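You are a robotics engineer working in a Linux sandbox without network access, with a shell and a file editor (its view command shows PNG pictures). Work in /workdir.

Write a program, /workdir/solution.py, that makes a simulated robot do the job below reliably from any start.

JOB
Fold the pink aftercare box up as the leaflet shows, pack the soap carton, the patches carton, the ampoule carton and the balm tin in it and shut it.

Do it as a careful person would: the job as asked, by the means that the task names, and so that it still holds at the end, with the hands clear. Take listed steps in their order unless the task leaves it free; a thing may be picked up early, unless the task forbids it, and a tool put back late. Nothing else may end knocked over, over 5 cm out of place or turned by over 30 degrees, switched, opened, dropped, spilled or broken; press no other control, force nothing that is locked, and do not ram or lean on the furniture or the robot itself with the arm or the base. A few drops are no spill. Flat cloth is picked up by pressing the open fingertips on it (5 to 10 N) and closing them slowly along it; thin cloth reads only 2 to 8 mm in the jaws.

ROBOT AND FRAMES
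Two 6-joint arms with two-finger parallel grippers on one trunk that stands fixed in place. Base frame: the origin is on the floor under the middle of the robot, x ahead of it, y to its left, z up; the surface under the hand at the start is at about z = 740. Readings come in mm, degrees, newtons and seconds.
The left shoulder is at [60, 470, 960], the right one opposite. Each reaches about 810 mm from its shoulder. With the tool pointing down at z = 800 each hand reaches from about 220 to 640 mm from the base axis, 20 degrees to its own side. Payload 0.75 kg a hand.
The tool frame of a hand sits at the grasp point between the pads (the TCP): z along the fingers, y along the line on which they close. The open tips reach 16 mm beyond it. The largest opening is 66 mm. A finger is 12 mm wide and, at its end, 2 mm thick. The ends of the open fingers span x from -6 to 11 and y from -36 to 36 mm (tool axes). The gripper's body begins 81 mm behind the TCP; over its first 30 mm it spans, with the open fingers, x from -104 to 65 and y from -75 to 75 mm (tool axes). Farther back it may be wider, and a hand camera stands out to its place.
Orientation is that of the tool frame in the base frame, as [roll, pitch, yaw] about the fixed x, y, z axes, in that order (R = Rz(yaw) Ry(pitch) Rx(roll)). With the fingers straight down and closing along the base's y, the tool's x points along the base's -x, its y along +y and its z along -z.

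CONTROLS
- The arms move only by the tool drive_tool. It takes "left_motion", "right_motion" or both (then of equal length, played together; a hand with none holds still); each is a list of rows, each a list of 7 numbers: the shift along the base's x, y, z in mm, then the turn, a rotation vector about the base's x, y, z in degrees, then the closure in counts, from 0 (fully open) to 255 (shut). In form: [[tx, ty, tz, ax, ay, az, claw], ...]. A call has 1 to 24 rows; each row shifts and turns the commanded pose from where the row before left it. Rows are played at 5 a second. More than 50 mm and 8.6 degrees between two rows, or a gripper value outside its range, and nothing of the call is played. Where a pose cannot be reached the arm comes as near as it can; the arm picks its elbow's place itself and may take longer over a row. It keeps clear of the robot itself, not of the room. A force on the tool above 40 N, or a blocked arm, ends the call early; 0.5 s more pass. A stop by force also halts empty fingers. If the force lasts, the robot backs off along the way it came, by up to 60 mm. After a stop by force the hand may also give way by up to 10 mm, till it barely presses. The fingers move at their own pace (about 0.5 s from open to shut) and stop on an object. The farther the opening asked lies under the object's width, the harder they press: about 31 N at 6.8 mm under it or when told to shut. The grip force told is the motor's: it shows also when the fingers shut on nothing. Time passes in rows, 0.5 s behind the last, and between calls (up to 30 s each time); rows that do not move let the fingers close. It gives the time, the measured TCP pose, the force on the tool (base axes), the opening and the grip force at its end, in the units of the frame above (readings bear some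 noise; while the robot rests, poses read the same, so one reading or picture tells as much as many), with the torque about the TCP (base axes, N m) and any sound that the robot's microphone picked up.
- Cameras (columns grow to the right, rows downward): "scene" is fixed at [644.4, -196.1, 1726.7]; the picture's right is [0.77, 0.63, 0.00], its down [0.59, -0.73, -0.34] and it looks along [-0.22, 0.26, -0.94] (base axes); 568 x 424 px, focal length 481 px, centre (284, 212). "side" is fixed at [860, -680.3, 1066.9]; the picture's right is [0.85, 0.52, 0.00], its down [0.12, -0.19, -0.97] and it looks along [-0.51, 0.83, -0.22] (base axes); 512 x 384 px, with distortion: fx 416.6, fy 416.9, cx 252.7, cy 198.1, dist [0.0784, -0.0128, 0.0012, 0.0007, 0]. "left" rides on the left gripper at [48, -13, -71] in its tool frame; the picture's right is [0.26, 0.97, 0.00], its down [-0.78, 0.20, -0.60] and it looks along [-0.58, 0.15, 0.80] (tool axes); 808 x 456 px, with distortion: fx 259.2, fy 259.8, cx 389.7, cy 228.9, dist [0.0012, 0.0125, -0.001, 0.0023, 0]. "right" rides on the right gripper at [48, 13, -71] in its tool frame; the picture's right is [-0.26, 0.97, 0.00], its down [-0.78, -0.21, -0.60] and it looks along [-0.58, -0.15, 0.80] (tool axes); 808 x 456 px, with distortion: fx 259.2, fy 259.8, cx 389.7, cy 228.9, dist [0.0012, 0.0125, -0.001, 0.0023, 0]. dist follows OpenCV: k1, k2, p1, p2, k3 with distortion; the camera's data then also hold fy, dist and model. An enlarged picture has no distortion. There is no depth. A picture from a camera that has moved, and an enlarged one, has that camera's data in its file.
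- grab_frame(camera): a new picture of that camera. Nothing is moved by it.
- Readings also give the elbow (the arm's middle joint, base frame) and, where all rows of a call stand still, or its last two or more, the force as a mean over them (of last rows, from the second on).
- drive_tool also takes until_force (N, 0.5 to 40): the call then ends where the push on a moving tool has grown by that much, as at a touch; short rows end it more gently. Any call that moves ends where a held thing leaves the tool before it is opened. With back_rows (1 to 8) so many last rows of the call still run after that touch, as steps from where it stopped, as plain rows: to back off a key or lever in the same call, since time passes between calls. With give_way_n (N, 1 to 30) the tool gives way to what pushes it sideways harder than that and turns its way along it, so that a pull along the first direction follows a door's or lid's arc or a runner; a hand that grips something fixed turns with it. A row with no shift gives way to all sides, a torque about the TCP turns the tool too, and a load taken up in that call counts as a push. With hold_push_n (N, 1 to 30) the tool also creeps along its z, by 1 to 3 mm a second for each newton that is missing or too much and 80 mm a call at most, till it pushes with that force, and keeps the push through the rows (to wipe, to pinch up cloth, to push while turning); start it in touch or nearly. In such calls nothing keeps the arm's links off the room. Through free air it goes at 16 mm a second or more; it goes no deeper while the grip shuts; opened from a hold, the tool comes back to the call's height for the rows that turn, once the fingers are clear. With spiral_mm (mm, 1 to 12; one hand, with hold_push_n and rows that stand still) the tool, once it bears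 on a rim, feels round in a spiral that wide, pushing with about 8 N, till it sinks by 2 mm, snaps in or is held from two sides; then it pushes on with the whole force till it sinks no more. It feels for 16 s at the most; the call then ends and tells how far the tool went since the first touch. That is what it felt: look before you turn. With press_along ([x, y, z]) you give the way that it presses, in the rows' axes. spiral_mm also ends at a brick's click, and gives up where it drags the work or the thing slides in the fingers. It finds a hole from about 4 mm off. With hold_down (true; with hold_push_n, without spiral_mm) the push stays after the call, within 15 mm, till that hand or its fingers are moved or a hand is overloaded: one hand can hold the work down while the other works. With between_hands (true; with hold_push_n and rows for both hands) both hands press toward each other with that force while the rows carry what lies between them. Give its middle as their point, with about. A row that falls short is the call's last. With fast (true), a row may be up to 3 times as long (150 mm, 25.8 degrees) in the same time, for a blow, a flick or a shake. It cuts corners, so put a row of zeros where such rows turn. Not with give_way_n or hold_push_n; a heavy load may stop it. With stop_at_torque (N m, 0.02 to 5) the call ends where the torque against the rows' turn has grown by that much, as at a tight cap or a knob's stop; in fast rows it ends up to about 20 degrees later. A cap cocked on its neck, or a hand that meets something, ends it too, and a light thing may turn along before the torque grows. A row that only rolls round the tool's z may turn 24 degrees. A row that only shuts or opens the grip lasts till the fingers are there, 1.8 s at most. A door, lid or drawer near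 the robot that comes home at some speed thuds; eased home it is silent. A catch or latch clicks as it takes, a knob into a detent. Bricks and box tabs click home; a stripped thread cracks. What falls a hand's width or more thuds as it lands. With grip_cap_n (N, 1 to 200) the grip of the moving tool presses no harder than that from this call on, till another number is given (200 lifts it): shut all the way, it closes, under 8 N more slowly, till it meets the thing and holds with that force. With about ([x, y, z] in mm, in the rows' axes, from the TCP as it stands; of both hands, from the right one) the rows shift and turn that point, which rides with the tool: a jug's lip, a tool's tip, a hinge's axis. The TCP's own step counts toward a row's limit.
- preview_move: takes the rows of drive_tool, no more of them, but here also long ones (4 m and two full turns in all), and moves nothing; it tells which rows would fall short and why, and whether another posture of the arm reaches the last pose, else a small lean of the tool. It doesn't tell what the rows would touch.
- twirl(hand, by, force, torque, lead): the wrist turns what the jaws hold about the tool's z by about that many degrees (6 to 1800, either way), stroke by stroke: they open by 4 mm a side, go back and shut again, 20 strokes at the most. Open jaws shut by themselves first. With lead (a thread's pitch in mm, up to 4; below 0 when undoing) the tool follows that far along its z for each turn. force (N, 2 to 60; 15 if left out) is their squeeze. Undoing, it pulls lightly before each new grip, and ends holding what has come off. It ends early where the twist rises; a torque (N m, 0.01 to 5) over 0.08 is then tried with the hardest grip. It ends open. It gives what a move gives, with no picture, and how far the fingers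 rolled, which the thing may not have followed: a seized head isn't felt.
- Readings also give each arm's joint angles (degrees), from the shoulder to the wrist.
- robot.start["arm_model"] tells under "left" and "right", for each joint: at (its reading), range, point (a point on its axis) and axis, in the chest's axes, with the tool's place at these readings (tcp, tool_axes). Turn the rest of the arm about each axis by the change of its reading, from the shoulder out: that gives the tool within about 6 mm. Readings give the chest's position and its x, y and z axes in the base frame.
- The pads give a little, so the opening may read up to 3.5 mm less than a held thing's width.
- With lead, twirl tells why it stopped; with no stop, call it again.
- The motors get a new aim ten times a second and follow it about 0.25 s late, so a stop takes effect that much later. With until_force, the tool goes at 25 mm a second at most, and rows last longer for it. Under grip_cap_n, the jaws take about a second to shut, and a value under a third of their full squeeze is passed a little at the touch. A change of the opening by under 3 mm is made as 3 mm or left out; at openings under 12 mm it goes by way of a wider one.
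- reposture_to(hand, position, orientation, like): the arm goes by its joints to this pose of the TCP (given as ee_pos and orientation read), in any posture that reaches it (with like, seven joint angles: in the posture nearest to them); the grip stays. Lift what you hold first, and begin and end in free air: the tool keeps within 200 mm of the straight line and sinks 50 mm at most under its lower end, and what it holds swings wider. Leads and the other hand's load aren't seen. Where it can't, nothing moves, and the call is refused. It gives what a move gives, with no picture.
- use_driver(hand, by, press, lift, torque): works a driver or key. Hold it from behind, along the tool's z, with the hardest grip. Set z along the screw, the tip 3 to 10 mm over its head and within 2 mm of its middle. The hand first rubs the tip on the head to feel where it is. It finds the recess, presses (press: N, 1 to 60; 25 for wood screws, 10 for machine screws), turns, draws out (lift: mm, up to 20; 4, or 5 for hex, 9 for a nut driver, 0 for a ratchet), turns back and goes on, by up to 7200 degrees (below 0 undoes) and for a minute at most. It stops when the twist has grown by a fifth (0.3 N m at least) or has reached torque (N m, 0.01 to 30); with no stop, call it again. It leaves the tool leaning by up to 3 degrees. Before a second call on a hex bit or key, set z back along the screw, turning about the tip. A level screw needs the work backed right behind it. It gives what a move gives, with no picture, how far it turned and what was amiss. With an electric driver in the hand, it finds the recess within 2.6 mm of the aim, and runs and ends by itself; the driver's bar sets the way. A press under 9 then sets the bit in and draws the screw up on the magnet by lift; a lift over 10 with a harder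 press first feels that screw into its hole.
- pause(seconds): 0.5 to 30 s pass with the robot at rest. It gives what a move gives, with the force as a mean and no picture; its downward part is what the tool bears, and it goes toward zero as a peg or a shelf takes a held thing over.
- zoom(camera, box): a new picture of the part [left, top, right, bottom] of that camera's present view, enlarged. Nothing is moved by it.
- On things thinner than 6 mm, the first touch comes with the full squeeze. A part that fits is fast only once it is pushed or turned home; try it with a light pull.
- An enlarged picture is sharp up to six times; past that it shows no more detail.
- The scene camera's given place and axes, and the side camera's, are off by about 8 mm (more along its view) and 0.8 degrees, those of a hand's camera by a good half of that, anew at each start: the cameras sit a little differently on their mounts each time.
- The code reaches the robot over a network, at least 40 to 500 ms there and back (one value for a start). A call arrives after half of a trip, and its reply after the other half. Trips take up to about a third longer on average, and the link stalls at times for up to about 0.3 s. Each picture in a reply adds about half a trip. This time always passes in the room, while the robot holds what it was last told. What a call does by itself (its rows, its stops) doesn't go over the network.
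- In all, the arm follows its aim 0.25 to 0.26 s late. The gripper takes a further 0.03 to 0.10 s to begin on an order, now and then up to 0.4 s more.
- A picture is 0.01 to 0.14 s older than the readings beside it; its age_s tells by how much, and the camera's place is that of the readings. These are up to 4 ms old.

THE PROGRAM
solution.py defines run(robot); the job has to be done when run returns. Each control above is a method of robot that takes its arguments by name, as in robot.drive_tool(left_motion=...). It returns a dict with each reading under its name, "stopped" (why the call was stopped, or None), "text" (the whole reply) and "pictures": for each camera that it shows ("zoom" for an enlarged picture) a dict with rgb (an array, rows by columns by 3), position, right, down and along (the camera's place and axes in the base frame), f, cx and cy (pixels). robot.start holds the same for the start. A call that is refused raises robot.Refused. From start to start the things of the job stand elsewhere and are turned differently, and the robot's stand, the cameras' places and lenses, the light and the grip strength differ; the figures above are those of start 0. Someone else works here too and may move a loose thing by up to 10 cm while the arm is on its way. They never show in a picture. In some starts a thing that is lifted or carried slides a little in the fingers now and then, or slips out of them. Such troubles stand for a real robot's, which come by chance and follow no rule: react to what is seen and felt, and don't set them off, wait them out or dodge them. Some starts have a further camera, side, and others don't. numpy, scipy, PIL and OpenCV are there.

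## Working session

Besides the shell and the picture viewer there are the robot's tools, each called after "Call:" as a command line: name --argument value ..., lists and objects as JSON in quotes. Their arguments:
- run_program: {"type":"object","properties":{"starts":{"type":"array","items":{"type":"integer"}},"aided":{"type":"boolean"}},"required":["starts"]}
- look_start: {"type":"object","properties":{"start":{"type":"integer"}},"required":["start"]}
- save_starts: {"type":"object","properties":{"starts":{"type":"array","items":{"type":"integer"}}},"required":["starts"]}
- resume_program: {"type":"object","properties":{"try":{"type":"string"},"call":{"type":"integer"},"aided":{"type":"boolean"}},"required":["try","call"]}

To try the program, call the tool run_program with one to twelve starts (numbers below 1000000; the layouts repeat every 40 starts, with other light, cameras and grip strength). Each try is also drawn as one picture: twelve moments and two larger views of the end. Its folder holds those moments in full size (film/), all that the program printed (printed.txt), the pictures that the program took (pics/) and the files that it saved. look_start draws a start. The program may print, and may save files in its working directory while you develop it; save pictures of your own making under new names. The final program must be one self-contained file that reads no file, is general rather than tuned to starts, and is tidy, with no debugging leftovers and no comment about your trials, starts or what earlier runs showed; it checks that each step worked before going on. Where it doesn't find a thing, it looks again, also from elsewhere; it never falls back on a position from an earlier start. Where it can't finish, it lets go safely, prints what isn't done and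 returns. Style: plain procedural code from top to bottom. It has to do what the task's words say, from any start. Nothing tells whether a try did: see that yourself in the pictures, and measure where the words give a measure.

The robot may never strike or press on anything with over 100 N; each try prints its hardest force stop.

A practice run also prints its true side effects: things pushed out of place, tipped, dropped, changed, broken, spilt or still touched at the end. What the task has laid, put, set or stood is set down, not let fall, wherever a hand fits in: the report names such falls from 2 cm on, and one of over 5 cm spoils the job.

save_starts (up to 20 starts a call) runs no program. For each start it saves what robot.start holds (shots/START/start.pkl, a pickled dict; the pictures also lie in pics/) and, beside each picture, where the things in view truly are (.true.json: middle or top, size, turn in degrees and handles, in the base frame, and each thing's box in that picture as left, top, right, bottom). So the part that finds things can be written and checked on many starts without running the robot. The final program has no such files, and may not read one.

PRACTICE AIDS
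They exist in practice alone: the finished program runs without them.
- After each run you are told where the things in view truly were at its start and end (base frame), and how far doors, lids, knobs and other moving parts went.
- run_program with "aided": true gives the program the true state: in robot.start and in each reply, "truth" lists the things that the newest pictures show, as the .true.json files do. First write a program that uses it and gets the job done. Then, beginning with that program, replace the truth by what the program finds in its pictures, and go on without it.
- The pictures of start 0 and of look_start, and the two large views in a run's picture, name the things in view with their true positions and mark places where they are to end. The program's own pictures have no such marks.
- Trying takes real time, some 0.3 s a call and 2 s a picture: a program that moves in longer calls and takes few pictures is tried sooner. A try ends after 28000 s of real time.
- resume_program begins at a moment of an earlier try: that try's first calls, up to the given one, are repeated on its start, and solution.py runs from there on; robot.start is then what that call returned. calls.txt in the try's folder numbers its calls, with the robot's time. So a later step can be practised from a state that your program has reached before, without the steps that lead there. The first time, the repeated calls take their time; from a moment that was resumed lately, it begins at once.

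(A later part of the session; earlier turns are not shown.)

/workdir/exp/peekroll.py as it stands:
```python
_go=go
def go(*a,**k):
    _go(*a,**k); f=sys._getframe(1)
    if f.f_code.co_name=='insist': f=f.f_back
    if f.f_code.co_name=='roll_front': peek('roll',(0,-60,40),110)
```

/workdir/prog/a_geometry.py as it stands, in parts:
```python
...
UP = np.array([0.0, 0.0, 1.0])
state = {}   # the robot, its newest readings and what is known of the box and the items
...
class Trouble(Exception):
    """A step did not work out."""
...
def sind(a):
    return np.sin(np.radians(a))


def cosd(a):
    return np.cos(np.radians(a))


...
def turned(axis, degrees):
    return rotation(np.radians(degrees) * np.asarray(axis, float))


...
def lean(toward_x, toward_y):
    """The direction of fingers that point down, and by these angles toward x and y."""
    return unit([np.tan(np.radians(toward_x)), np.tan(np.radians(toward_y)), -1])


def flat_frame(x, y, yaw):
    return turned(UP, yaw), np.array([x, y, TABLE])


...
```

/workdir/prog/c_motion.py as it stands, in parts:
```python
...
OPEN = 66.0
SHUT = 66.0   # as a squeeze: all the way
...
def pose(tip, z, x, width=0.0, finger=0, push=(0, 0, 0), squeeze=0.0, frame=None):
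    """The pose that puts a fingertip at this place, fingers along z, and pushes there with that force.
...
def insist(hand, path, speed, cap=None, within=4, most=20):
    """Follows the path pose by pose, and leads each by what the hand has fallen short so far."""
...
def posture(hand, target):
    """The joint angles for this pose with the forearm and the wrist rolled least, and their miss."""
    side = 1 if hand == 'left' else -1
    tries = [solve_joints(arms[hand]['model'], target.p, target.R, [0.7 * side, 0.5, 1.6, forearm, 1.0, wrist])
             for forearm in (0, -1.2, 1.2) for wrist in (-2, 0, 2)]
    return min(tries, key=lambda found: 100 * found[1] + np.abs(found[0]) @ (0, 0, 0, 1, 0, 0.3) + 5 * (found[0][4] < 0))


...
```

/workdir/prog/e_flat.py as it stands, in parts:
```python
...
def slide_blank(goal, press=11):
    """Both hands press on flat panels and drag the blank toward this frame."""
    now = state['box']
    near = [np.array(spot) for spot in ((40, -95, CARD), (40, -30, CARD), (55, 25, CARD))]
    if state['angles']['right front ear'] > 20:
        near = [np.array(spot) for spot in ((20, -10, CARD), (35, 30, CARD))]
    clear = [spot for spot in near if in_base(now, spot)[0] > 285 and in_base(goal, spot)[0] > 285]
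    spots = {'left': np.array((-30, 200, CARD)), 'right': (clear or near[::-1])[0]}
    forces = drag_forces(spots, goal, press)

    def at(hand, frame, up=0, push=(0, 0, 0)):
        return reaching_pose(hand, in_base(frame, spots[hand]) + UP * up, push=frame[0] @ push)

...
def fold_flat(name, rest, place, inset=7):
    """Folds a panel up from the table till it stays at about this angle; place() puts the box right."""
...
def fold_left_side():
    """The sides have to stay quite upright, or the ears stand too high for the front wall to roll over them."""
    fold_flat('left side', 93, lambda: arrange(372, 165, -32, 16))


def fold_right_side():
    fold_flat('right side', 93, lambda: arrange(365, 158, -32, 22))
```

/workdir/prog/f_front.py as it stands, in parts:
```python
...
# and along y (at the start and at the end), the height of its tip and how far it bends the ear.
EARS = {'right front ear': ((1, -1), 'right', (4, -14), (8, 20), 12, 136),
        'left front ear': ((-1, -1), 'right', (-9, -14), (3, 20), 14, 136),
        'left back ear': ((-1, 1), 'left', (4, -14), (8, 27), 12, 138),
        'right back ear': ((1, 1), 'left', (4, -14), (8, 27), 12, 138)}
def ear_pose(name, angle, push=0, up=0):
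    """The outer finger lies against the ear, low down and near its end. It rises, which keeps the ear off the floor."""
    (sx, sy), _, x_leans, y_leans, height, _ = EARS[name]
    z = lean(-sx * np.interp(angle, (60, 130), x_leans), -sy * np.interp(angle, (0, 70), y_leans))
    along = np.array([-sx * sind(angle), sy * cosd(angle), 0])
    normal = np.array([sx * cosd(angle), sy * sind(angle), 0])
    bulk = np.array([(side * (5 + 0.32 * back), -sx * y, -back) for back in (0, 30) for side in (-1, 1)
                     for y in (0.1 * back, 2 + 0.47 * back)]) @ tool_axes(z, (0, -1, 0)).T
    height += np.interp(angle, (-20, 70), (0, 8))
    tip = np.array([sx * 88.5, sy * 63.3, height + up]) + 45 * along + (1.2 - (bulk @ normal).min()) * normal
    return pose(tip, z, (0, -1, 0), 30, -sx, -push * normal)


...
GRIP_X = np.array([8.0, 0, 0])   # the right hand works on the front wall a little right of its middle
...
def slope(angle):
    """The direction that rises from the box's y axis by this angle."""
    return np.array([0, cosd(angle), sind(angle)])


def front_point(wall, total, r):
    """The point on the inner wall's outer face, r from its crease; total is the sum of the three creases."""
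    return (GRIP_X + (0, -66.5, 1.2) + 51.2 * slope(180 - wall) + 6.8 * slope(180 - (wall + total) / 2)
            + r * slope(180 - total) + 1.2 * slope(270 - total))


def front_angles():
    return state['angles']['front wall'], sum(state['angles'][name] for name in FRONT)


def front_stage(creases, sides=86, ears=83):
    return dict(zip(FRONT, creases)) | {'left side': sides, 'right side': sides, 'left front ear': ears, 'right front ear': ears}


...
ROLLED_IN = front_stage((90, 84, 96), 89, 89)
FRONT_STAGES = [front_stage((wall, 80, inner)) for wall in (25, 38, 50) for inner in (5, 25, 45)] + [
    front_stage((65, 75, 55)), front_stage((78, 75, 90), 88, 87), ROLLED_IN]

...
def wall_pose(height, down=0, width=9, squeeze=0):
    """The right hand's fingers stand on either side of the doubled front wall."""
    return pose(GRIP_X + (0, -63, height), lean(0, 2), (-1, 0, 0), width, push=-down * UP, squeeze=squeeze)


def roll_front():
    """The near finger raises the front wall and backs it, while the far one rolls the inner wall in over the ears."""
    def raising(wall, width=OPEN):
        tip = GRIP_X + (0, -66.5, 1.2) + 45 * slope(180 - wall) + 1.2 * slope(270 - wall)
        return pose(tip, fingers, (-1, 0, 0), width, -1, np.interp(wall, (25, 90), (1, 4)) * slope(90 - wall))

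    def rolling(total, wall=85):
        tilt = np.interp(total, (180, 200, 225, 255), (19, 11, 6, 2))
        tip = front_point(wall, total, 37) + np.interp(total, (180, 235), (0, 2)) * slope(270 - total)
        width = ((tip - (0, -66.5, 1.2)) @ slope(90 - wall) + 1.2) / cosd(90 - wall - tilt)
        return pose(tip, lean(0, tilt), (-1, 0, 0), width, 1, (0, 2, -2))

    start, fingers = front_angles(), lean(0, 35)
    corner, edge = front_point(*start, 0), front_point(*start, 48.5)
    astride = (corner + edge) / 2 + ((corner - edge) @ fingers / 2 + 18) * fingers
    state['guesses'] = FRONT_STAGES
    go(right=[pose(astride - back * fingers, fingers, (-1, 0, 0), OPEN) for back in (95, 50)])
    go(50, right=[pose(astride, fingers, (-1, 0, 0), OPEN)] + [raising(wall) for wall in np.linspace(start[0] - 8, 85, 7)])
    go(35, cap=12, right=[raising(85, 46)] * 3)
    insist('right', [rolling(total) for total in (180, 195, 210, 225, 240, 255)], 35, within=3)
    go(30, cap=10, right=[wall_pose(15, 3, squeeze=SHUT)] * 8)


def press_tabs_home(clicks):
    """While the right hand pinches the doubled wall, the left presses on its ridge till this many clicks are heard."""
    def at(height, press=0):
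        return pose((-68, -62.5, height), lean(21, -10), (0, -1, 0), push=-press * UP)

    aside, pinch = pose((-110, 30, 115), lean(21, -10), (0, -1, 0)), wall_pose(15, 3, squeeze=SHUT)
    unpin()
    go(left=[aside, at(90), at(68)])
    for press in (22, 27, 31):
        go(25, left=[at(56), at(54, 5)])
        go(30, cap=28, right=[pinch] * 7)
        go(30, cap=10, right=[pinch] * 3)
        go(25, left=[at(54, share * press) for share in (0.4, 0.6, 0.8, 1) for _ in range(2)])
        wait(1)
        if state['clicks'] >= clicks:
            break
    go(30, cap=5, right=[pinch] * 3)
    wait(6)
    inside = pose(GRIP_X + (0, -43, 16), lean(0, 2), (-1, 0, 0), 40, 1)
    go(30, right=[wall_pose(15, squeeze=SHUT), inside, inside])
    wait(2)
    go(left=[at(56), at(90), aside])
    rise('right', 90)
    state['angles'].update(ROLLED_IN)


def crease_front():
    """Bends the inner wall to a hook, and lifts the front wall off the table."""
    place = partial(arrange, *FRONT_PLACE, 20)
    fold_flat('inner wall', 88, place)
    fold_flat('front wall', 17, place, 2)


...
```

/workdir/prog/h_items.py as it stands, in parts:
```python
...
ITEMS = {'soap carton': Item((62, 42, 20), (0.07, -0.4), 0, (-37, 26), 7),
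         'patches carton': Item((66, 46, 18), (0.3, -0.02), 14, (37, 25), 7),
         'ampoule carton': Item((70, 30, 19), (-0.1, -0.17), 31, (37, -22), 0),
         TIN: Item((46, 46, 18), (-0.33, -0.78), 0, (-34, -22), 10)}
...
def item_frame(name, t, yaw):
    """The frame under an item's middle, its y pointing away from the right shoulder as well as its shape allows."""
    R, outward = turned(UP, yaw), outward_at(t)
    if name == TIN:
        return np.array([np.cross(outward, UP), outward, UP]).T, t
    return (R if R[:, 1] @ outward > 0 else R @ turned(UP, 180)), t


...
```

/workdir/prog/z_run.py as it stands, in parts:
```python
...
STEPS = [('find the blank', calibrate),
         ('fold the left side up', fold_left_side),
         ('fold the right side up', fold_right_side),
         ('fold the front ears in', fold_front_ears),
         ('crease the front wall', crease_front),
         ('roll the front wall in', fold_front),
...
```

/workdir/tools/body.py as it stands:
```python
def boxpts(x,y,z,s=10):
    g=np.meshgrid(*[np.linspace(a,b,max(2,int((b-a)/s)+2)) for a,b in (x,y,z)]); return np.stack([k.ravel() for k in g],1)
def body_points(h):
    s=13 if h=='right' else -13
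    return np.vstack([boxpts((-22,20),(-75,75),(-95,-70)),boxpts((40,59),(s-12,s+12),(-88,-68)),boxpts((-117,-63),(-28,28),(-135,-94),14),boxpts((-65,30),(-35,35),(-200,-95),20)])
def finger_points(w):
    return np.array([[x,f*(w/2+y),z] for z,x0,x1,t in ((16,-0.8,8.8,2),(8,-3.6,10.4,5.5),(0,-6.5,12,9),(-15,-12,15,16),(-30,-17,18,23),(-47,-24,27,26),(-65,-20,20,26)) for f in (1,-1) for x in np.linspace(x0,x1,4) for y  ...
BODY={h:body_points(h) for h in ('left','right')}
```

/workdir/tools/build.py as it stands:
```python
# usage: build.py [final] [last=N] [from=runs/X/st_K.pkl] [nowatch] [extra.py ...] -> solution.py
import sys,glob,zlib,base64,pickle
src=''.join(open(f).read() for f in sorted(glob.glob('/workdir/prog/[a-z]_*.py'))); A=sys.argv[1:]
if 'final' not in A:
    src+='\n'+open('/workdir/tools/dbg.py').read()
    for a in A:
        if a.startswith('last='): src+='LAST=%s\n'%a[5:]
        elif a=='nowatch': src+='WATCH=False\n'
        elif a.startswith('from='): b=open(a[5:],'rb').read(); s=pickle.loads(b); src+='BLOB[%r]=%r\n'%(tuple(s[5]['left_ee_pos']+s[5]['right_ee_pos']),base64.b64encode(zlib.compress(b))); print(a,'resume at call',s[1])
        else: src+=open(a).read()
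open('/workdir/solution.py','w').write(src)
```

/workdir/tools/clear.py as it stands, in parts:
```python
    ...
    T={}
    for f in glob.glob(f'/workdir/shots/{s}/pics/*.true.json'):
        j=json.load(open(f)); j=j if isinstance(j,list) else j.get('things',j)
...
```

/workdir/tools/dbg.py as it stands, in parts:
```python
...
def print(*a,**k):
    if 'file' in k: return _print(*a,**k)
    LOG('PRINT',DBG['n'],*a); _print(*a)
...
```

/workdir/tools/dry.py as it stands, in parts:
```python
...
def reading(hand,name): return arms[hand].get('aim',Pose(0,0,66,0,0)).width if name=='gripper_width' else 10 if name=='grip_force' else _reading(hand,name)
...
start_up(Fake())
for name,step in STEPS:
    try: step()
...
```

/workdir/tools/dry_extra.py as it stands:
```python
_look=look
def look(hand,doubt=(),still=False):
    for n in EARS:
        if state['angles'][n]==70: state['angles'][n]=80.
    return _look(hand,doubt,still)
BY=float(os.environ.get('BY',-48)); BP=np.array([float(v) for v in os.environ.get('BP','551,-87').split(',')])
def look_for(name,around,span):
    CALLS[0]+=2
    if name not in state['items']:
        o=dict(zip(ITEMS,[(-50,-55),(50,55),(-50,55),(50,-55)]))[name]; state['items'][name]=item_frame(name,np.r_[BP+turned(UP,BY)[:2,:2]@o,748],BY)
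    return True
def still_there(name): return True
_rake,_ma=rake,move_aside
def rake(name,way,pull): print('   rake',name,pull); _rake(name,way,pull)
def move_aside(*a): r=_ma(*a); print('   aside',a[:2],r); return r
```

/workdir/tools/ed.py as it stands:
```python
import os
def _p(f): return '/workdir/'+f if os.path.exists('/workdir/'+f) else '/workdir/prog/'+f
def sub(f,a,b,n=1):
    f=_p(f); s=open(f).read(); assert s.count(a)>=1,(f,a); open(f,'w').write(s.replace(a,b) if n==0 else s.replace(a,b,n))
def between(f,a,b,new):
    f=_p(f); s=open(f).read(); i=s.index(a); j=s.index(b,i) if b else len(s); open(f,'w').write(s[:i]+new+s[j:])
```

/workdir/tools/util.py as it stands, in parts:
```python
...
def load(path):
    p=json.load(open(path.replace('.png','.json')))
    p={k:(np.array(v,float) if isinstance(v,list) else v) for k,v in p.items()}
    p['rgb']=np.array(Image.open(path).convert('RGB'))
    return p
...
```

```bash
cd /workdir && cat > /tmp/t.py <<'E'
import json
src=open('/workdir/tools/dry.py').read(); exec(src[:src.index('for name,step in STEPS')])
L=[]
for s in range(40):
    T={}
    for f in glob.glob(f'/workdir/shots/{s}/pics/*.true.json'):
        j=json.load(open(f)); j=j if isinstance(j,list) else j.get('things',j)
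        for t in j: T[t['name']]=t
    L.append(T)
def dist3(P,t,size):
    d=(P-t['centre'])@turned(UP,t['yaw']); e=np.abs(d)-np.array(size)/2; return np.linalg.norm(np.maximum(e,0),axis=1).min()
def stroke(name,a0):
    out=dict(plat=99,elbow=999,pitch=99); pts=[]
    for a in (a0,a0/2,0,30,60,90,115,136):
        P=ear_pose(name,a); q,miss=posture('right',P); b=BODY['right']@P.R.T+P.p; f=finger_points(P.width)@P.R.T+P.p; A=np.vstack([b,f]); pts.append(f)
        out['plat']=min(out['plat'],np.hypot(np.maximum(A[:,0]-190,0),np.maximum(A[:,2]-833,0)).min()); out['elbow']=min(out['elbow'],np.degrees(q[2]) if miss<1 else -miss); out['pitch']=min(out['pitch'],np.degrees(q[4]))
    pts=np.vstack(pts)
    if 'right' in name: out['items']=sorted(round(min(dist3(pts,T[n],ITEMS[n].size) for n in ITEMS if n in T)) for T in L)[:3]
    return {k:v if k=='items' else round(v) for k,v in out.items()}
EARS['left front ear']=((-1,-1),'right',(3,-14),(6,26),12,136)
EARS['right front ear']=((1,-1),'right',(4,-14),(8,24),12,136)
for pl in ((369,99,-31),(395,122,-31),(400,135,-31),(405,125,-31),(395,125,-22),(400,120,-22),(400,125,-40)):
    state['box']=flat_frame(*pl); print(pl,stroke('left front ear',-30),stroke('right front ear',-30))
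E
python /tmp/t.py
```

```text
(369, 99, -31) {'plat': 0, 'elbow': 62, 'pitch': 27} {'plat': 70, 'elbow': 69, 'pitch': 30, 'items': [0, 0, 0]}
(395, 122, -31) {'plat': 0, 'elbow': 47, 'pitch': 32} {'plat': 95, 'elbow': 54, 'pitch': 36, 'items': [0, 0, 0]}
(400, 135, -31) {'plat': 0, 'elbow': 36, 'pitch': 35} {'plat': 99, 'elbow': 47, 'pitch': 39, 'items': [0, 2, 2]}
(405, 125, -31) {'plat': 0, 'elbow': 43, 'pitch': 34} {'plat': 99, 'elbow': 49, 'pitch': 38, 'items': [0, 0, 0]}
(395, 125, -22) {'plat': 0, 'elbow': 55, 'pitch': 33} {'plat': 99, 'elbow': 39, 'pitch': 37, 'items': [0, 0, 0]}
(400, 120, -22) {'plat': 0, 'elbow': 56, 'pitch': 33} {'plat': 99, 'elbow': 39, 'pitch': 37, 'items': [0, 0, 0]}
(400, 125, -40) {'plat': 0, 'elbow': -34, 'pitch': -81} {'plat': 88, 'elbow': 50, 'pitch': 36, 'items': [3, 5, 6]}
```

```bash
cd /workdir
python - <<'E'
exec(open('/workdir/tools/ed.py').read())
sub('e_flat.py','''    """The sides have to stay quite upright, or the ears stand too high for the front wall to roll over them."""
    fold_flat('left side', 93,''','''    fold_flat('left side', 82,''')
sub('e_flat.py',"fold_flat('right side', 93,","fold_flat('right side', 82,")
sub('f_front.py','''(4, -14), (8, 20), 12, 136),''','''(4, -14), (8, 20), 13, 132),''')
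sub('f_front.py','''(-9, -14), (3, 20), 14, 136),''','''(-9, -14), (3, 20), 15, 132),''')
sub('f_front.py','''np.interp(angle, (-20, 70), (0, 8))''','''np.interp(angle, (0, 70), (0, 6))''')
sub('f_front.py','def front_stage(creases, sides=86, ears=83):','def front_stage(creases, sides=76, ears=80):')
sub('f_front.py','front_stage((78, 75, 90), 88, 87)','front_stage((78, 75, 90), 85, 85)')
sub('f_front.py','''front_stage((wall, 80, inner)) for wall in (25, 38, 50) for inner in (5, 25, 45)]''','''front_stage((wall, top, inner)) for wall in (25, 38, 50) for top, inner in ((50, 5), (45, 30), (55, 50))]''')
sub('f_front.py',"front_stage((65, 75, 55))","front_stage((65, 55, 65))")
sub('f_front.py',"fold_flat('inner wall', 88, place)","fold_flat('inner wall', 55, place)")
between('f_front.py','def roll_front(','def press_tabs_home(','''def roll_front():
    """The near finger raises the front wall and backs it, while the far one rolls the inner wall in over the ears.

    The wall has to stand before the hook touches the ears, or it drags them inward and jams on them.
    """
    def fingers(tilt):
        aside = np.interp(tilt, (12, 32), (0, 25))   # takes the wrist round its singularity
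        return cosd(aside) * lean(0, tilt) - (sind(aside), 0, 0)

    def raising(wall, width=OPEN):
        tip = GRIP_X + (0, -66.5, 1.2) + 45 * slope(180 - wall) + 1.2 * slope(270 - wall)
        return pose(tip, fingers(57), (-1, 0, 0), width, -1, np.interp(wall, (25, 90), (1, 4)) * slope(90 - wall))

    def rolling(total, wall=86):
        tilt = np.interp(total, (140, 160, 180, 200, 225, 255), (48, 33, 19, 11, 6, 2))
        tip = front_point(wall, total, np.interp(total, (140, 200), (39, 36))) + slope(270 - total)
        width = ((tip - (0, -66.5, 1.2)) @ slope(90 - wall) + 1.2) / cosd(90 - wall - tilt)
        return pose(tip, fingers(tilt), (-1, 0, 0), width, 1, (0, 2, -2))

    start, along = front_angles()[0], lean(0, 57)
    under = raising(start - 9)
    state['guesses'] = FRONT_STAGES
    go(right=[under._replace(p=under.p + state['box'][0] @ (up * UP - back * along), load=np.zeros(6))
              for back, up in ((70, 60), (60, 0), (25, 0))])
    go(50, right=[raising(wall) for wall in np.linspace(start - 9, 85, 8)])
    go(35, cap=12, right=[raising(85, 50)] * 3)
    if reading('right', 'gripper_width') > 56:
        raise Trouble('the far finger has caught on the edge of the inner wall')
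    insist('right', [rolling(total) for total in (145, 162, 180, 195, 210, 225, 240, 255)], 35, within=3)
    go(30, cap=10, right=[wall_pose(15, 3, squeeze=SHUT)] * 8)


''')
E
python tools/build.py from=runs/059_start4/st_4.pkl from=runs/059_start12/st_4.pkl last=5 exp/peekroll.py; cat > tools/dry_extra.py <<'E'
exec(open('/workdir/tools/dry_extra.keep').read())
E
git -C /workdir status >/dev/null 2>&1; diff <(cat tools/dry_extra.keep) /dev/null | head -3; timeout 500 python tools/dry.py 2>&1 | tail -25 | cut -c1-200 | head -5
```

```text
from=runs/059_start4/st_4.pkl resume at call 251
from=runs/059_start12/st_4.pkl resume at call 278
1,8d0
< _fe=fold_ear
< _look=look
Traceback (most recent call last):
  File "/workdir/tools/dry.py", line 60, in <module>
    try: step()
         ~~~~^^
  File "<string>", line 195, in calibrate
```

```bash
cd /workdir && cat tools/dry_extra.keep; ls /tmp/*.py /tmp/*extra* 2>/dev/null | head -20; grep -rl "aside" /tmp/bash_jobs.*/*/ 2>/dev/null | head -3; cat prog/h_items.py | sed -n '1,141p' | cut -c1-200
```

```text
_fe=fold_ear
_look=look
def look(hand,doubt=None,still=False):
    for n in EARS:
        if state['angles'][n]==70: state['angles'][n]=80.
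    return _look(hand,doubt,still)
_rd=reading
def reading(hand,name): return _rd(hand,name)
/tmp/a.py
/tmp/e1.py
/tmp/e10.py
/tmp/e2.py
/tmp/e3.py
/tmp/e4.py
/tmp/e5.py
/tmp/e6.py
/tmp/e7.py
/tmp/e8.py
/tmp/e9.py
/tmp/fake.py
/tmp/fp.py
/tmp/m.py
/tmp/mv.py
/tmp/rv.py
/tmp/t.py
/tmp/t1.py
/tmp/t2.py
/tmp/t3.py


# ---------------------------------------------------------------- seeing the items

# size; hue of the sides (logs of green over red and of blue over green); how far across the top
# has that hue too; place in the box; lean of the hand that holds it
Item = namedtuple('Item', 'size hue band place tilt')
TIN = 'balm tin'
ITEMS = {'soap carton': Item((62, 42, 20), (0.07, -0.4), 0, (-37, 26), 7),
         'patches carton': Item((66, 46, 18), (0.3, -0.02), 14, (37, 25), 7),
         'ampoule carton': Item((70, 30, 19), (-0.1, -0.17), 31, (37, -22), 0),
         TIN: Item((46, 46, 18), (-0.33, -0.78), 0, (-34, -22), 10)}
BOARD = 8.0   # the thickness of the board on which the items are laid out


def outward_at(point):
    return unit((point - SHOULDER['right']) * (1, 1, 0))


def item_frame(name, t, yaw):
    """The frame under an item's middle, its y pointing away from the right shoulder as well as its shape allows."""
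    R, outward = turned(UP, yaw), outward_at(t)
    if name == TIN:
        return np.array([np.cross(outward, UP), outward, UP]).T, t
    return (R if R[:, 1] @ outward > 0 else R @ turned(UP, 180)), t


def item_edges(name):
    """Points along the borders of an item's faces, from its middle; its rounded edges make it look a little smaller.

    For each: its place, the way into the face, the face's normal, whether the face is dark, and whether the next one is.
    """
    size, band = np.array(ITEMS[name].size) / 2 - (0.45, 0.45, 0.2), ITEMS[name].band
    up, edges = size * UP, []
    if name == TIN:
        for out in (np.array([cosd(a), sind(a), 0]) for a in range(0, 360, 15)):
            edges += [(21.8 * out - up, UP, out, True, False), (19.8 * out + up, -out, UP, False, True),
                      (22.5 * out + up, -out, UP, True, True)]
    else:
        for out in (np.array([cosd(a), sind(a), 0]) for a in range(0, 360, 90)):
            along = np.cross(UP, out)
            middle, half = out * size, np.abs(along) @ size
            for point in np.linspace(middle - (half - 4) * along, middle + (half - 4) * along, int(half / 4)):
                dark = point[1] + size[1] < band
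                edges += [(point - up, UP, out, True, False), (point + up, -UP, out, True, dark),
                          (point + up, -out, UP, dark, True)]
            edges += [(middle + end * half * along + level * up, -end * along, out, True, True)
                      for end in (1, -1) for level in (-0.4, 0.4)]
    return [np.array(column) for column in zip(*edges)]


ITEM_EDGES = {name: item_edges(name) for name in ITEMS}


def item_maps(view, name):
    """Maps of the picture: the channel in which the item's sides are darkest, blue, and how like them each pixel is."""
    red, green, blue = np.moveaxis(cv2.GaussianBlur(view['rgb'].astype(np.float32), (0, 0), 0.7) + 1, 2, 0)
    hue = cv2.GaussianBlur(np.log(np.dstack([green / red, blue / green])), (0, 0), 0.8)
    shade = blue if name == TIN else red
    bright = cv2.blur(cv2.dilate(cv2.blur(green, (5, 5)), np.ones((41, 41), np.uint8)), (31, 31))
    like = np.clip(2 - np.linalg.norm((hue - ITEMS[name].hue) * (1, 0.6), axis=2) / 0.1, 0, 1)
    dark = np.clip(((0.5 if name == 'ampoule carton' else 0.75) - shade / bright) / 0.15, 0, 1)
    return shade / bright, blue / bright, like * dark * view['clear']


def item_match(view, maps, name, poses, step, thin=1):
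    """How well the item's edges show at each pose (middle, roll, pitch, yaw), this many mm to either side of them.

    Returns the sum of the matches, the most it could be, and the part of it that has the item's colour.
    """
    shade, blue, like = maps
    point, inward, normal, dark, next_dark = (column[::thin] for column in ITEM_EDGES[name])
    turns = view['R'].T @ Rotation.from_euler('xyz', poses[:, 3:], degrees=True).as_matrix()
    point, inward, normal = ((vectors @ turns.transpose(0, 2, 1)).reshape(-1, 3) for vectors in (point, inward, normal))
    point += np.repeat((poses[:, :3] - view['t']) @ view['R'], len(dark), 0)
    dark, next_dark, distance = np.tile(dark, len(poses)), np.tile(next_dark, len(poses)), np.linalg.norm(point, axis=1)
    weight = np.clip((-(point * normal).sum(1) / distance - 0.1) / 0.15, 0, 1) * np.where(dark, 1, 0.7)
    weight *= 1 - (dark & next_dark) * np.clip((point * inward).sum(1) / distance / 0.05, 0, 1)
    use, match, coloured = weight > 0, np.zeros(len(weight)), np.zeros(len(weight))
    pixels, inside, across = edge_normals(view, point[use], np.cross(inward[use], normal[use]), inward[use])
    across *= (view['f'] / distance[use])[:, None]
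    within, beyond = pixels + step * across, pixels - step * across
    weight[use] *= inside & (sample(view['clear'], within) > 0.99) & (sample(view['clear'], beyond) > 0.99)
    darker = np.tanh((sample(shade, beyond) - sample(shade, within)) / 0.25)
    paler = np.tanh((sample(blue, within) - sample(blue, beyond)) / 0.12)
    likeness = sample(like, pixels + 1.7 * across) if step > 1 else 1
    match[use] = np.where(dark[use], darker * (0.3 + 0.7 * likeness) - 0.3 * (1 - likeness), paler)
    coloured[use] = dark[use] * darker * likeness
    return [(weight * part).reshape(len(poses), -1).sum(1) for part in (match, 1, coloured)]


def fit_item(view, name, near, span):
    """The pose, this far round a point, at which the item shows best, and how well it matches there."""
    def scores(poses, step, thin=1):
        match, most, _ = item_match(view, maps, name, poses, step, thin)
        off_level = np.abs(poses[:, 2] - level) - BOARD / 2
        return match - 0.15 * most - 0.15 * np.hypot(poses[:, 3], poses[:, 4]) - 0.1 * np.maximum(off_level, 0)

    maps, level = item_maps(view, name), TABLE + BOARD / 2 + ITEMS[name].size[2] / 2
    offsets = np.arange(-span, span + 1, 3)
    places = np.array([(near[0] + x, near[1] + y, level + 1) for x in offsets for y in offsets])
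    pixels, inside = to_pixels(view, (places - view['t']) @ view['R'])
    colour = sample(cv2.GaussianBlur(maps[2], (0, 0), view['f'] * 22 / np.linalg.norm(near - view['t'])), pixels)
    places = places[np.argsort(-colour * inside)[:900]]
    yaws = [0] if name == TIN else range(0, 360 if 0 < ITEMS[name].band < 30 else 180, 9)
    poses = np.array([(*place, 0, 0, yaw) for yaw in yaws for place in places])
    score = np.concatenate([scores(part, 2.2, 2) for part in np.array_split(poses, len(yaws))])
    # the best poses are varied at random, less and less, and the best of those kept
    random = np.random.default_rng(0)
    for spread, step in zip(np.geomspace(2, 0.3, 9), (2, 2, 1.6, 1.6, 1.3, 1.3, 0.9, 0.9, 0.9)):
        poses = np.repeat(poses[np.argsort(-score)[:12]], 40, 0)
        change = spread * random.normal(size=poses.shape) * (0.8, 0.8, 2, 1.5, 1.5, 1.5) * (random.random(poses.shape) < 0.6)
        sight = poses[:, :3] - view['t']
        change[:, :2] += change[:, 2:3] * sight[:, :2] / sight[:, 2:]
        poses = poses + change
        score = scores(poses, step)
    best = poses[np.argsort(-score)[:12]].mean(0, keepdims=True)
    return best[0], *np.ravel(item_match(view, maps, name, best, 1.5))


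def look_for(name, near, span):
    """Looks for an item this far round a point, with the right hand's camera. Returns whether it is there."""
    wait(0.5)
    view = hand_view('right')
    fit, match, most, coloured = fit_item(view, name, near, span)
    if match < max(8, 0.3 * most):
        return False
    rivals = [fit_item(view, other, fit[:3], 6) for other in ITEMS if other != name]
    if any(rival[1] + rival[3] > match + coloured for rival in rivals):
        return False
    state['items'][name] = item_frame(name, fit[:3] - UP * ITEMS[name].size[2] / 2, fit[5])
    return True


def still_there(name):
    """Looks from where the hand is whether an item lies where it was last seen, and refines its place."""
    before = state['items'][name]
    if look_for(name, before[1], 42) and np.linalg.norm((state['items'][name][1] - before[1])[:2]) < 8:
        return True
    state['items'][name] = before
    return False
```

```bash
cd /workdir && cat prog/i_pack.py prog/j_shut.py
```

```text
# ---------------------------------------------------------------- packing

PACKING_PLACE = (318, 30, -46)
SEARCH_SPOTS = [(520, -85), (420, 0), (600, -170), (600, 20), (400, -140), (300, 90)]
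# forward lean, sideways lean and roll for looks at an item
ITEM_VIEWS = [(22, 0, 0), (32, 0, 0), (6, 0, 0), (-10, 0, 0), (15, 25, 0), (15, -25, 0)]


def item_views(point, distance):
    """Takes the right hand to each of its slanting views of this point that it can reach."""
    for view in ITEM_VIEWS:
        target = facing_pose('right', point, distance, *view)
        if within_reach('right', target):
            travel('right', target)
            yield


def see_item(name):
    """Looks at an item from near, where it was last seen."""
    return name in state['items'] and any(
        look_for(name, state['items'][name][1], 110) for _ in islice(item_views(state['items'][name][1], 190), 2))


def find_item(name):
    """Looks for an item where it was last seen, and then all round."""
    rise('right', 90)
    if see_item(name):
        return
    for x, y in SEARCH_SPOTS:
        spot = np.array([x, y, TABLE])
        if any(look_for(name, spot, 170) for _ in islice(item_views(spot, 300), 1)) and see_item(name):
            return
    raise Trouble(f'the {name} is not to be seen')


def grip_pose(name, frame, up=0, gap=0, press=0):
    """The fingers stand on either side of an item that lies at this frame, with a gap of so much in all."""
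    size, tilt = ITEMS[name].size, ITEMS[name].tilt
    across = (0, -1, 0) if name == TIN else (-1, 0, 0)
    return pose((0, 0, 8 + up), lean(0, tilt), across, min(OPEN, size[1] + gap), push=-press * UP, frame=frame)


def pick_up(name):
    """Takes an item by its long sides. Returns whether it is in the hand."""
    travel('right', grip_pose(name, state['items'][name], 50, OPEN))
    if not still_there(name):
        return False
    frame = state['items'][name]
    go(70, right=[grip_pose(name, frame, 20, 16), grip_pose(name, frame, 0, 16)])
    # a finger that has come down on something leaves the hand too high
    if chain(arms['right']['model'], true_joints('right'))[0][2] - arms['right']['aim'].p[2] < 4.5:
        go(60, cap=10, right=[grip_pose(name, frame)._replace(squeeze=SHUT)] * 5)
        if abs(reading('right', 'gripper_width') - ITEMS[name].size[1]) < 5:
            arms['right']['holds'] = name
            return True
    go(60, right=[grip_pose(name, frame, 0, 16)] * 3 + [grip_pose(name, frame, 80, 16)])
    return False


def set_down(frame):
    """Lowers the held item till it rests at this frame, and lets it go."""
    name = arms['right']['holds']
    go(60, right=grip_pose(name, frame, 8))
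    go(20, right=grip_pose(name, frame, press=2))
    arms['right']['holds'] = None
    state['items'][name] = frame
    go(40, right=[grip_pose(name, frame, gap=4)] * 4)
    go(60, right=grip_pose(name, frame, 75, 4))
    resync('right')


def rake_plan(name):
    """The way in which an item has to be pulled, square to one of its sides, and how far, to come within reach."""
    R, t = state['items'][name]
    way = min((sign * R[:, axis] for sign in (1, -1) for axis in (0, 1)), key=lambda way: way @ outward_at(t))
    for pull in range(0, 200, 5):
        if within_reach('right', grip_pose(name, (R, t + pull * way))):
            break
    return way, pull + 10 * (pull > 0)


def in_the_way(name, point, way, pull):
    """Whether something at this point would hinder pulling the item so, or gripping it afterward."""
    offset = point - state['items'][name][1]
    return abs(offset @ np.cross(UP, way)) < 68 and 0 < offset @ way < pull + 62


def move_aside(other, name, way, pull):
    """Moves the other item out of the way, to where one was taken from before."""
    free = [frame for frame in state['vacated'] if not in_the_way(name, frame[1], way, pull)
            and all(np.linalg.norm(frame[1] - t) > 70 for _, t in state['items'].values())]
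    if not free or rake_plan(other)[1] > 0:
        return False
    find_item(other)
    if pick_up(other):
        R, t = free[-1]
        goal = item_frame(other, t, yaw_of(R))
        go(60, right=[grip_pose(other, state['items'][other], 12), grip_pose(other, goal, 12)])
        set_down(goal)
    return True


def rake(name, way, pull):
    """The slanting fingers bear on the item's far upper edge, and pull it nearer."""
    (R, t), size = state['items'][name], ITEMS[name].size
    depth = 35 if name == TIN else np.abs(way @ R) @ size
    start = t + size[2] * UP - way * (depth / 2 + 11)
    reach = start - SHOULDER['right']

    def at(pulled, up=0, press=0):
        tilt = np.degrees(np.arcsin(np.clip((np.linalg.norm(reach[:2]) - pulled / 2 - 578) / 221, 0.3, 0.8)))
        tip = start + pulled * way + UP * (up - 11 / np.tan(np.radians(tilt + 18)))
        return pose(tip, sind(tilt) * outward_at(start) - cosd(tilt) * UP, way, 24, push=-press * UP, frame=BASE)

    travel('right', at(0, 50)._replace(width=OPEN))
    if not still_there(name):
        return
    go(right=at(0, 14))
    go(20, right=[at(0), at(0, press=3)])
    go(50, right=[at(pulled, press=3) for pulled in np.linspace(0, pull, 6)[1:]])
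    go(40, right=[at(pull), at(pull - 6, 15)])
    go(right=at(pull - 6, 70))
    state['items'][name] = R, t + pull * way


def place_in_box(name):
    return state['box'][0], in_base(state['box'], (*ITEMS[name].place, CARD))


def packed(name):
    """Whether the item was last seen lying on the floor of the box, clear of where the wings and the flap go."""
    R, t = state['items'][name]
    middle = (t - state['box'][1]) @ state['box'][0]
    half = np.full(2, 23) if name == TIN else np.abs(state['box'][0].T @ R)[:2, :2] @ ITEMS[name].size[:2] / 2
    return middle[2] < 5 and np.all(np.abs(middle[:2] - (0, 2)) + half < (78, 55))


def put_in_box(name):
    """Carries the held item over the wall and sets it down in its place."""
    origin = state['items'][name]
    go(80, right=grip_pose(name, origin, 72 + TABLE - origin[1][2]))
    approach('right', lambda: grip_pose(name, place_in_box(name), 72))
    go(right=grip_pose(name, place_in_box(name), 62))
    set_down(place_in_box(name))
    state['vacated'].append(origin)


def bring_nearer(name):
    """Pulls an item toward the robot, unless another has to be moved out of its way first."""
    way, pull = rake_plan(name)
    hindering = [other for other, (_, t) in state['items'].items() if other != name and in_the_way(name, t, way, pull)]
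    if not any(move_aside(other, name, way, pull) for other in hindering):
        rake(name, way, pull)


def pack(name):
    """Puts one item in the box, and pulls it nearer first if it lies beyond the reach of an upright hand."""
    for _ in range(12):
        shift_box(*PACKING_PLACE, 25)
        find_item(name)
        if packed(name):
            return
        try:
            if rake_plan(name)[1] > 0:
                bring_nearer(name)
            elif pick_up(name):
                put_in_box(name)
                if still_there(name) and packed(name):
                    return
        except Slip as slip:
            print(f'Trying again: {slip}')
    raise Trouble(f'the {name} does not get into the box')


def find_items():
    park('left')
    for name in ITEMS:
        find_item(name)


# ---------------------------------------------------------------- shutting the lid

SHUTTING_PLACE = (365, 85, -42)
SHUT_LID = {'back wall': 88.0, 'lid': 92.0, 'flap': 87.0, 'left wing': 90.0, 'right wing': 90.0,
            'left back ear': 90.0, 'right back ear': 90.0}


def corner_pose(total, wall=90, push=0, off=(0, 0, 0)):
    """The left hand's front finger lies on the lid, and its rear one comes to stand behind the back wall."""
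    tilt = np.interp(total, (50, 100, 143, 160, 180), (40, 46, 51, 41, 28))
    r = np.interp(total, (95, 135), (85, 48))
    out = 2.5 + max(0, (123 - r) * np.tan(np.radians(115 - tilt - total))) * (total < 100)
    width = min(OPEN, (68.5 - lid_point(90, max(total, 137), 48, 2.5)[1]) / cosd(tilt))
    return pose(lid_point(wall, total, r, out) + off, lean(0, -tilt), (-1, 0, 0), width, -1, push * slope(total + 90))


def front_pose(y, z):
    return pose((0, y, z), lean(0, 30), (0, -1, 0), 24)


def tuck_pose(total, flap, out=0, r=30, push=0):
    """The right hand's tips lie against the flap, r from its crease."""
    inward = slope(total + flap + 90)
    tip = lid_point(90, total, 123.2) + r * slope(total + flap) - (1.2 + out) * inward
    tip -= 5 * slope(30) * np.clip(inward @ slope(30) / 0.3, -1, 1)
    return pose(tip, lean(0, 30), (0, -1, 0), 24, push=push * inward)


def swing_lid_over():
    """The right hand keeps the box from sliding while the left pushes the lid over, and holds it there."""
    wall, start = lid_angles()
    rise('left', 220)
    travel('left', corner_pose(start, wall, off=(0, 32, 100)))
    travel('right', front_pose(-95, 100))
    go(right=front_pose(-90, 34))
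    go(30, right=front_pose(-73, 34))
    go(left=[corner_pose(start, wall, off=(0, 32, 5)), corner_pose(start, wall, off=8 * slope(start - 90))])
    go(50, left=[corner_pose(total, np.interp(total, (start, 110, 130), (wall, 78, 90)), 1.5)
                 for total in (start, 60, 70, 80, 90, 100, 110, 120, 130, 137, 143) if total >= start])


def tuck_flap():
    """The right hand bends the flap and guides it in behind the front wall; the left then presses the lid home."""
    flap = state['angles']['flap']
    go(right=[front_pose(-115, 50), tuck_pose(143, flap, 30, 70), tuck_pose(143, flap, 20)])
    go(40, right=[tuck_pose(143, now, push=max(0, now - flap) / 12) for now in np.linspace(flap, 100, 5)])
    stages = [(150, 148, 104, 30), (156, 153, 108, 30), (161, 158, 109, 30), (165, 162, 106, 28), (169, 166, 102, 22)]
    play({'left': commands_for('left', [corner_pose(total, push=4) for total, _, _, _ in stages], 200, rows=2),
          'right': commands_for('right', [tuck_pose(total, now, r=r, push=5) for _, total, now, r in stages], 200, rows=2)})
    go(60, right=[tuck_pose(166, 102, 15, 22), tuck_pose(166, 102, 50, 0)])
    go(30, left=[corner_pose(total, push=5) for total in (172, 176, 180)] + [corner_pose(182, push=12)])
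    wait(4)
    go(30, left=[corner_pose(180), corner_pose(180, off=(0, 5, 30))])
    go(left=corner_pose(180, off=(0, 5, 150)))
    state['angles'].update(SHUT_LID)


def shut_lid():
    for _ in range(4):
        shift_box(*SHUTTING_PLACE, 15)
        approach('right', lambda: front_pose(-110, 130)._replace(width=OPEN))
        park('right')
        look_at_lid(still=True)
        swing_lid_over()
        tuck_flap()
        park('right')
        wait(5)
        look_at_lid()
        if lid_angles()[1] > 172:
            return park('left')
    raise Trouble('the lid does not stay shut')
```

```bash
cd /workdir && cat > tools/dry_extra.py <<'E'
import json
_look=look
def look(hand,doubt=(),still=False):
    for n in EARS:
        if state['angles'][n]==70: state['angles'][n]=80.
    return _look(hand,doubt,still)
WORLD={}
for f in glob.glob('/workdir/shots/%s/pics/*.true.json'%os.environ.get('LAYOUT',5)):
    j=json.load(open(f))
    for t in j if isinstance(j,list) else j.get('things',j):
        if t['name'] in ITEMS: WORLD[t['name']]=item_frame(t['name'],np.array(t['centre'])-UP*ITEMS[t['name']].size[2]/2,t['yaw'])
def look_for(name,near,span):
    CALLS[0]+=2; state['items'].setdefault(name,WORLD[name]); return True
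def tell(n):
    g=globals()[n]
    def f(*a): print('  ',n,*[x for x in a if isinstance(x,(str,int))]); return g(*a)
    globals()[n]=f
tell('rake'); tell('move_aside')
E
cp tools/dry_extra.py tools/dry_extra.keep; timeout 500 python tools/dry.py 2>&1 | tail -25 | cut -c1-250
```

```text
fold the front ears in 176 fold_ear<fold_front_ears r plat=1
roll the front wall in 265 press_tabs_home<fold_front l hands=13 | press_tabs_home<fold_front r hands=17
fold the back ears in 297 fold_ear<fold_back_ears l hands=17 | let_front_go<fold_back_ears r hands=20 | travel<park<fold_back_ears r hands=19
   move_aside balm tin patches carton 80
   rake patches carton 80
pack the patches carton 540 travel<item_views<see_item r fly=5 | rake<f<bring_nearer r lim1=3
   move_aside balm tin ampoule carton 100
   rake ampoule carton 100
pack the ampoule carton 588 rake<f<bring_nearer r lim1=4
pack the balm tin 608 set_down<put_in_box<pack r plat=14
shut the lid 647 swing_lid_over<shut_lid l body=0 | tuck_flap<shut_lid l body=1
calls 647
```

Call:
resume_program --try "059_start12" --call 278 --aided true

```text
start 12: the program ran to its end; ended at 2026 s after 785 calls; force stops 2, the hardest at 44 N; side effects: care box on the floor; picture: runs/063_start12/film.png
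truly, at the start (base frame, mm): pink aftercare box middle [319.0, 168.0, 741.0], turned -21.0 degrees; soap carton middle [472.0, -82.0, 758.0], turned -58.0 degrees; pink aftercare box inside top [320.0, 170.0, 743.0], turned -21.0 degrees; patches carton middle [619.0, -107.0, 757.0], turned -58.0 degrees; ampoule carton middle [565.0, -23.0, 757.0], turned -58.0 degrees; balm tin middle [526.0, -166.0, 757.0], turned -58.0 degrees; pink aftercare box front wall middle [287.0, 82.0, 741.0], turned to -0.0 degrees (shut 90.0, open 0.0); pink aftercare box wall top middle [276.0, 55.0, 741.0], turned to -0.0 degrees (shut 90.0, open 0.0); pink aftercare box right side middle [424.0, 129.0, 741.0], turned to -0.0 degrees (shut 90.0, open 0.0); pink aftercare box right front ear middle [391.0, 42.0, 741.0], turned to -0.0 degrees (shut 90.0, open 0.0); pink aftercare box inner wall middle [266.0, 28.0, 741.0], turned to -0.0 degrees (shut 90.0, open 0.0); pink aftercare box back wall middle [352.0, 254.0, 741.0], turned to -0.0 degrees (shut 90.0, open 0.0); pink aftercare box left side middle [214.0, 207.0, 741.0], turned to -0.0 degrees (shut 90.0, open 0.0); pink aftercare box left front ear middle [182.0, 121.0, 741.0], turned to -0.0 degrees (shut 90.0, open 0.0); pink aftercare box right back ear middle [456.0, 214.0, 741.0], turned to 0.0 degrees (shut 90.0, open 0.0); pink aftercare box left back ear middle [246.0, 293.0, 741.0], turned to 0.0 degrees (shut 90.0, open 0.0)
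truly, at the end (base frame, mm): pink aftercare box middle [361.0, -149.0, 2.0], turned 141.0 degrees; soap carton middle [472.0, -82.0, 758.0], turned -58.0 degrees; pink aftercare box inside top [360.0, -150.0, 4.0], turned 141.0 degrees; patches carton middle [619.0, -107.0, 757.0], turned -58.0 degrees; ampoule carton middle [565.0, -23.0, 757.0], turned -58.0 degrees; balm tin middle [526.0, -166.0, 757.0], turned -58.0 degrees; box leaflet middle [599.0, 555.0, 873.0], turned -43.0 degrees; aftercare board middle [546.0, -94.0, 744.0], turned -58.0 degrees
truly, parts that move: pink aftercare box front wall turns from 90 (shut) to 0 (open) degrees: -0 at the start, -2 to 0.2 on the way, -2 at the end; pink aftercare box wall top turns from 90 (shut) to 0 (open) degrees: -0 at the start, -34.8 to 93.4 on the way, -27.4 at the end; pink aftercare box right side turns from 90 (shut) to 0 (open) degrees: -0 at the start, -0 to 72.1 on the way, 72 at the end; pink aftercare box right front ear turns from 90 (shut) to 0 (open) degrees: -0 at the start, -0 to 79.7 on the way, 78.4 at the end; pink aftercare box inner wall turns from 90 (shut) to 0 (open) degrees: -0 at the start, -2.4 to 13.7 on the way, -1.6 at the end; pink aftercare box back wall turns from 90 (shut) to 0 (open) degrees: -0 at the start, -0.2 to 2.6 on the way, 0.9 at the end; pink aftercare box left side turns from 90 (shut) to 0 (open) degrees: -0 at the start, -0 to 71.5 on the way, 66.5 at the end; pink aftercare box left front ear turns from 90 (shut) to 0 (open) degrees: -0 at the start, -0 to 80.1 on the way, 68.9 at the end
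Could not crease the front wall: the front wall does not stay up
Could not roll the front wall in: stopped in row 9 (left hand): the force on the tool passed its limit at 40 N (the readings are from after the stop) (hand on the other arm); the commanded pose is now the measured one
Could not roll the front wall in: stopped in row 4 (right hand): the force on the tool passed its limit at 44 N (the readings are from after the stop); the commanded pose is now the measured one
Could not roll the front wall in: the box is not to be seen
Could not roll the front wall in: the box is not to be seen
```

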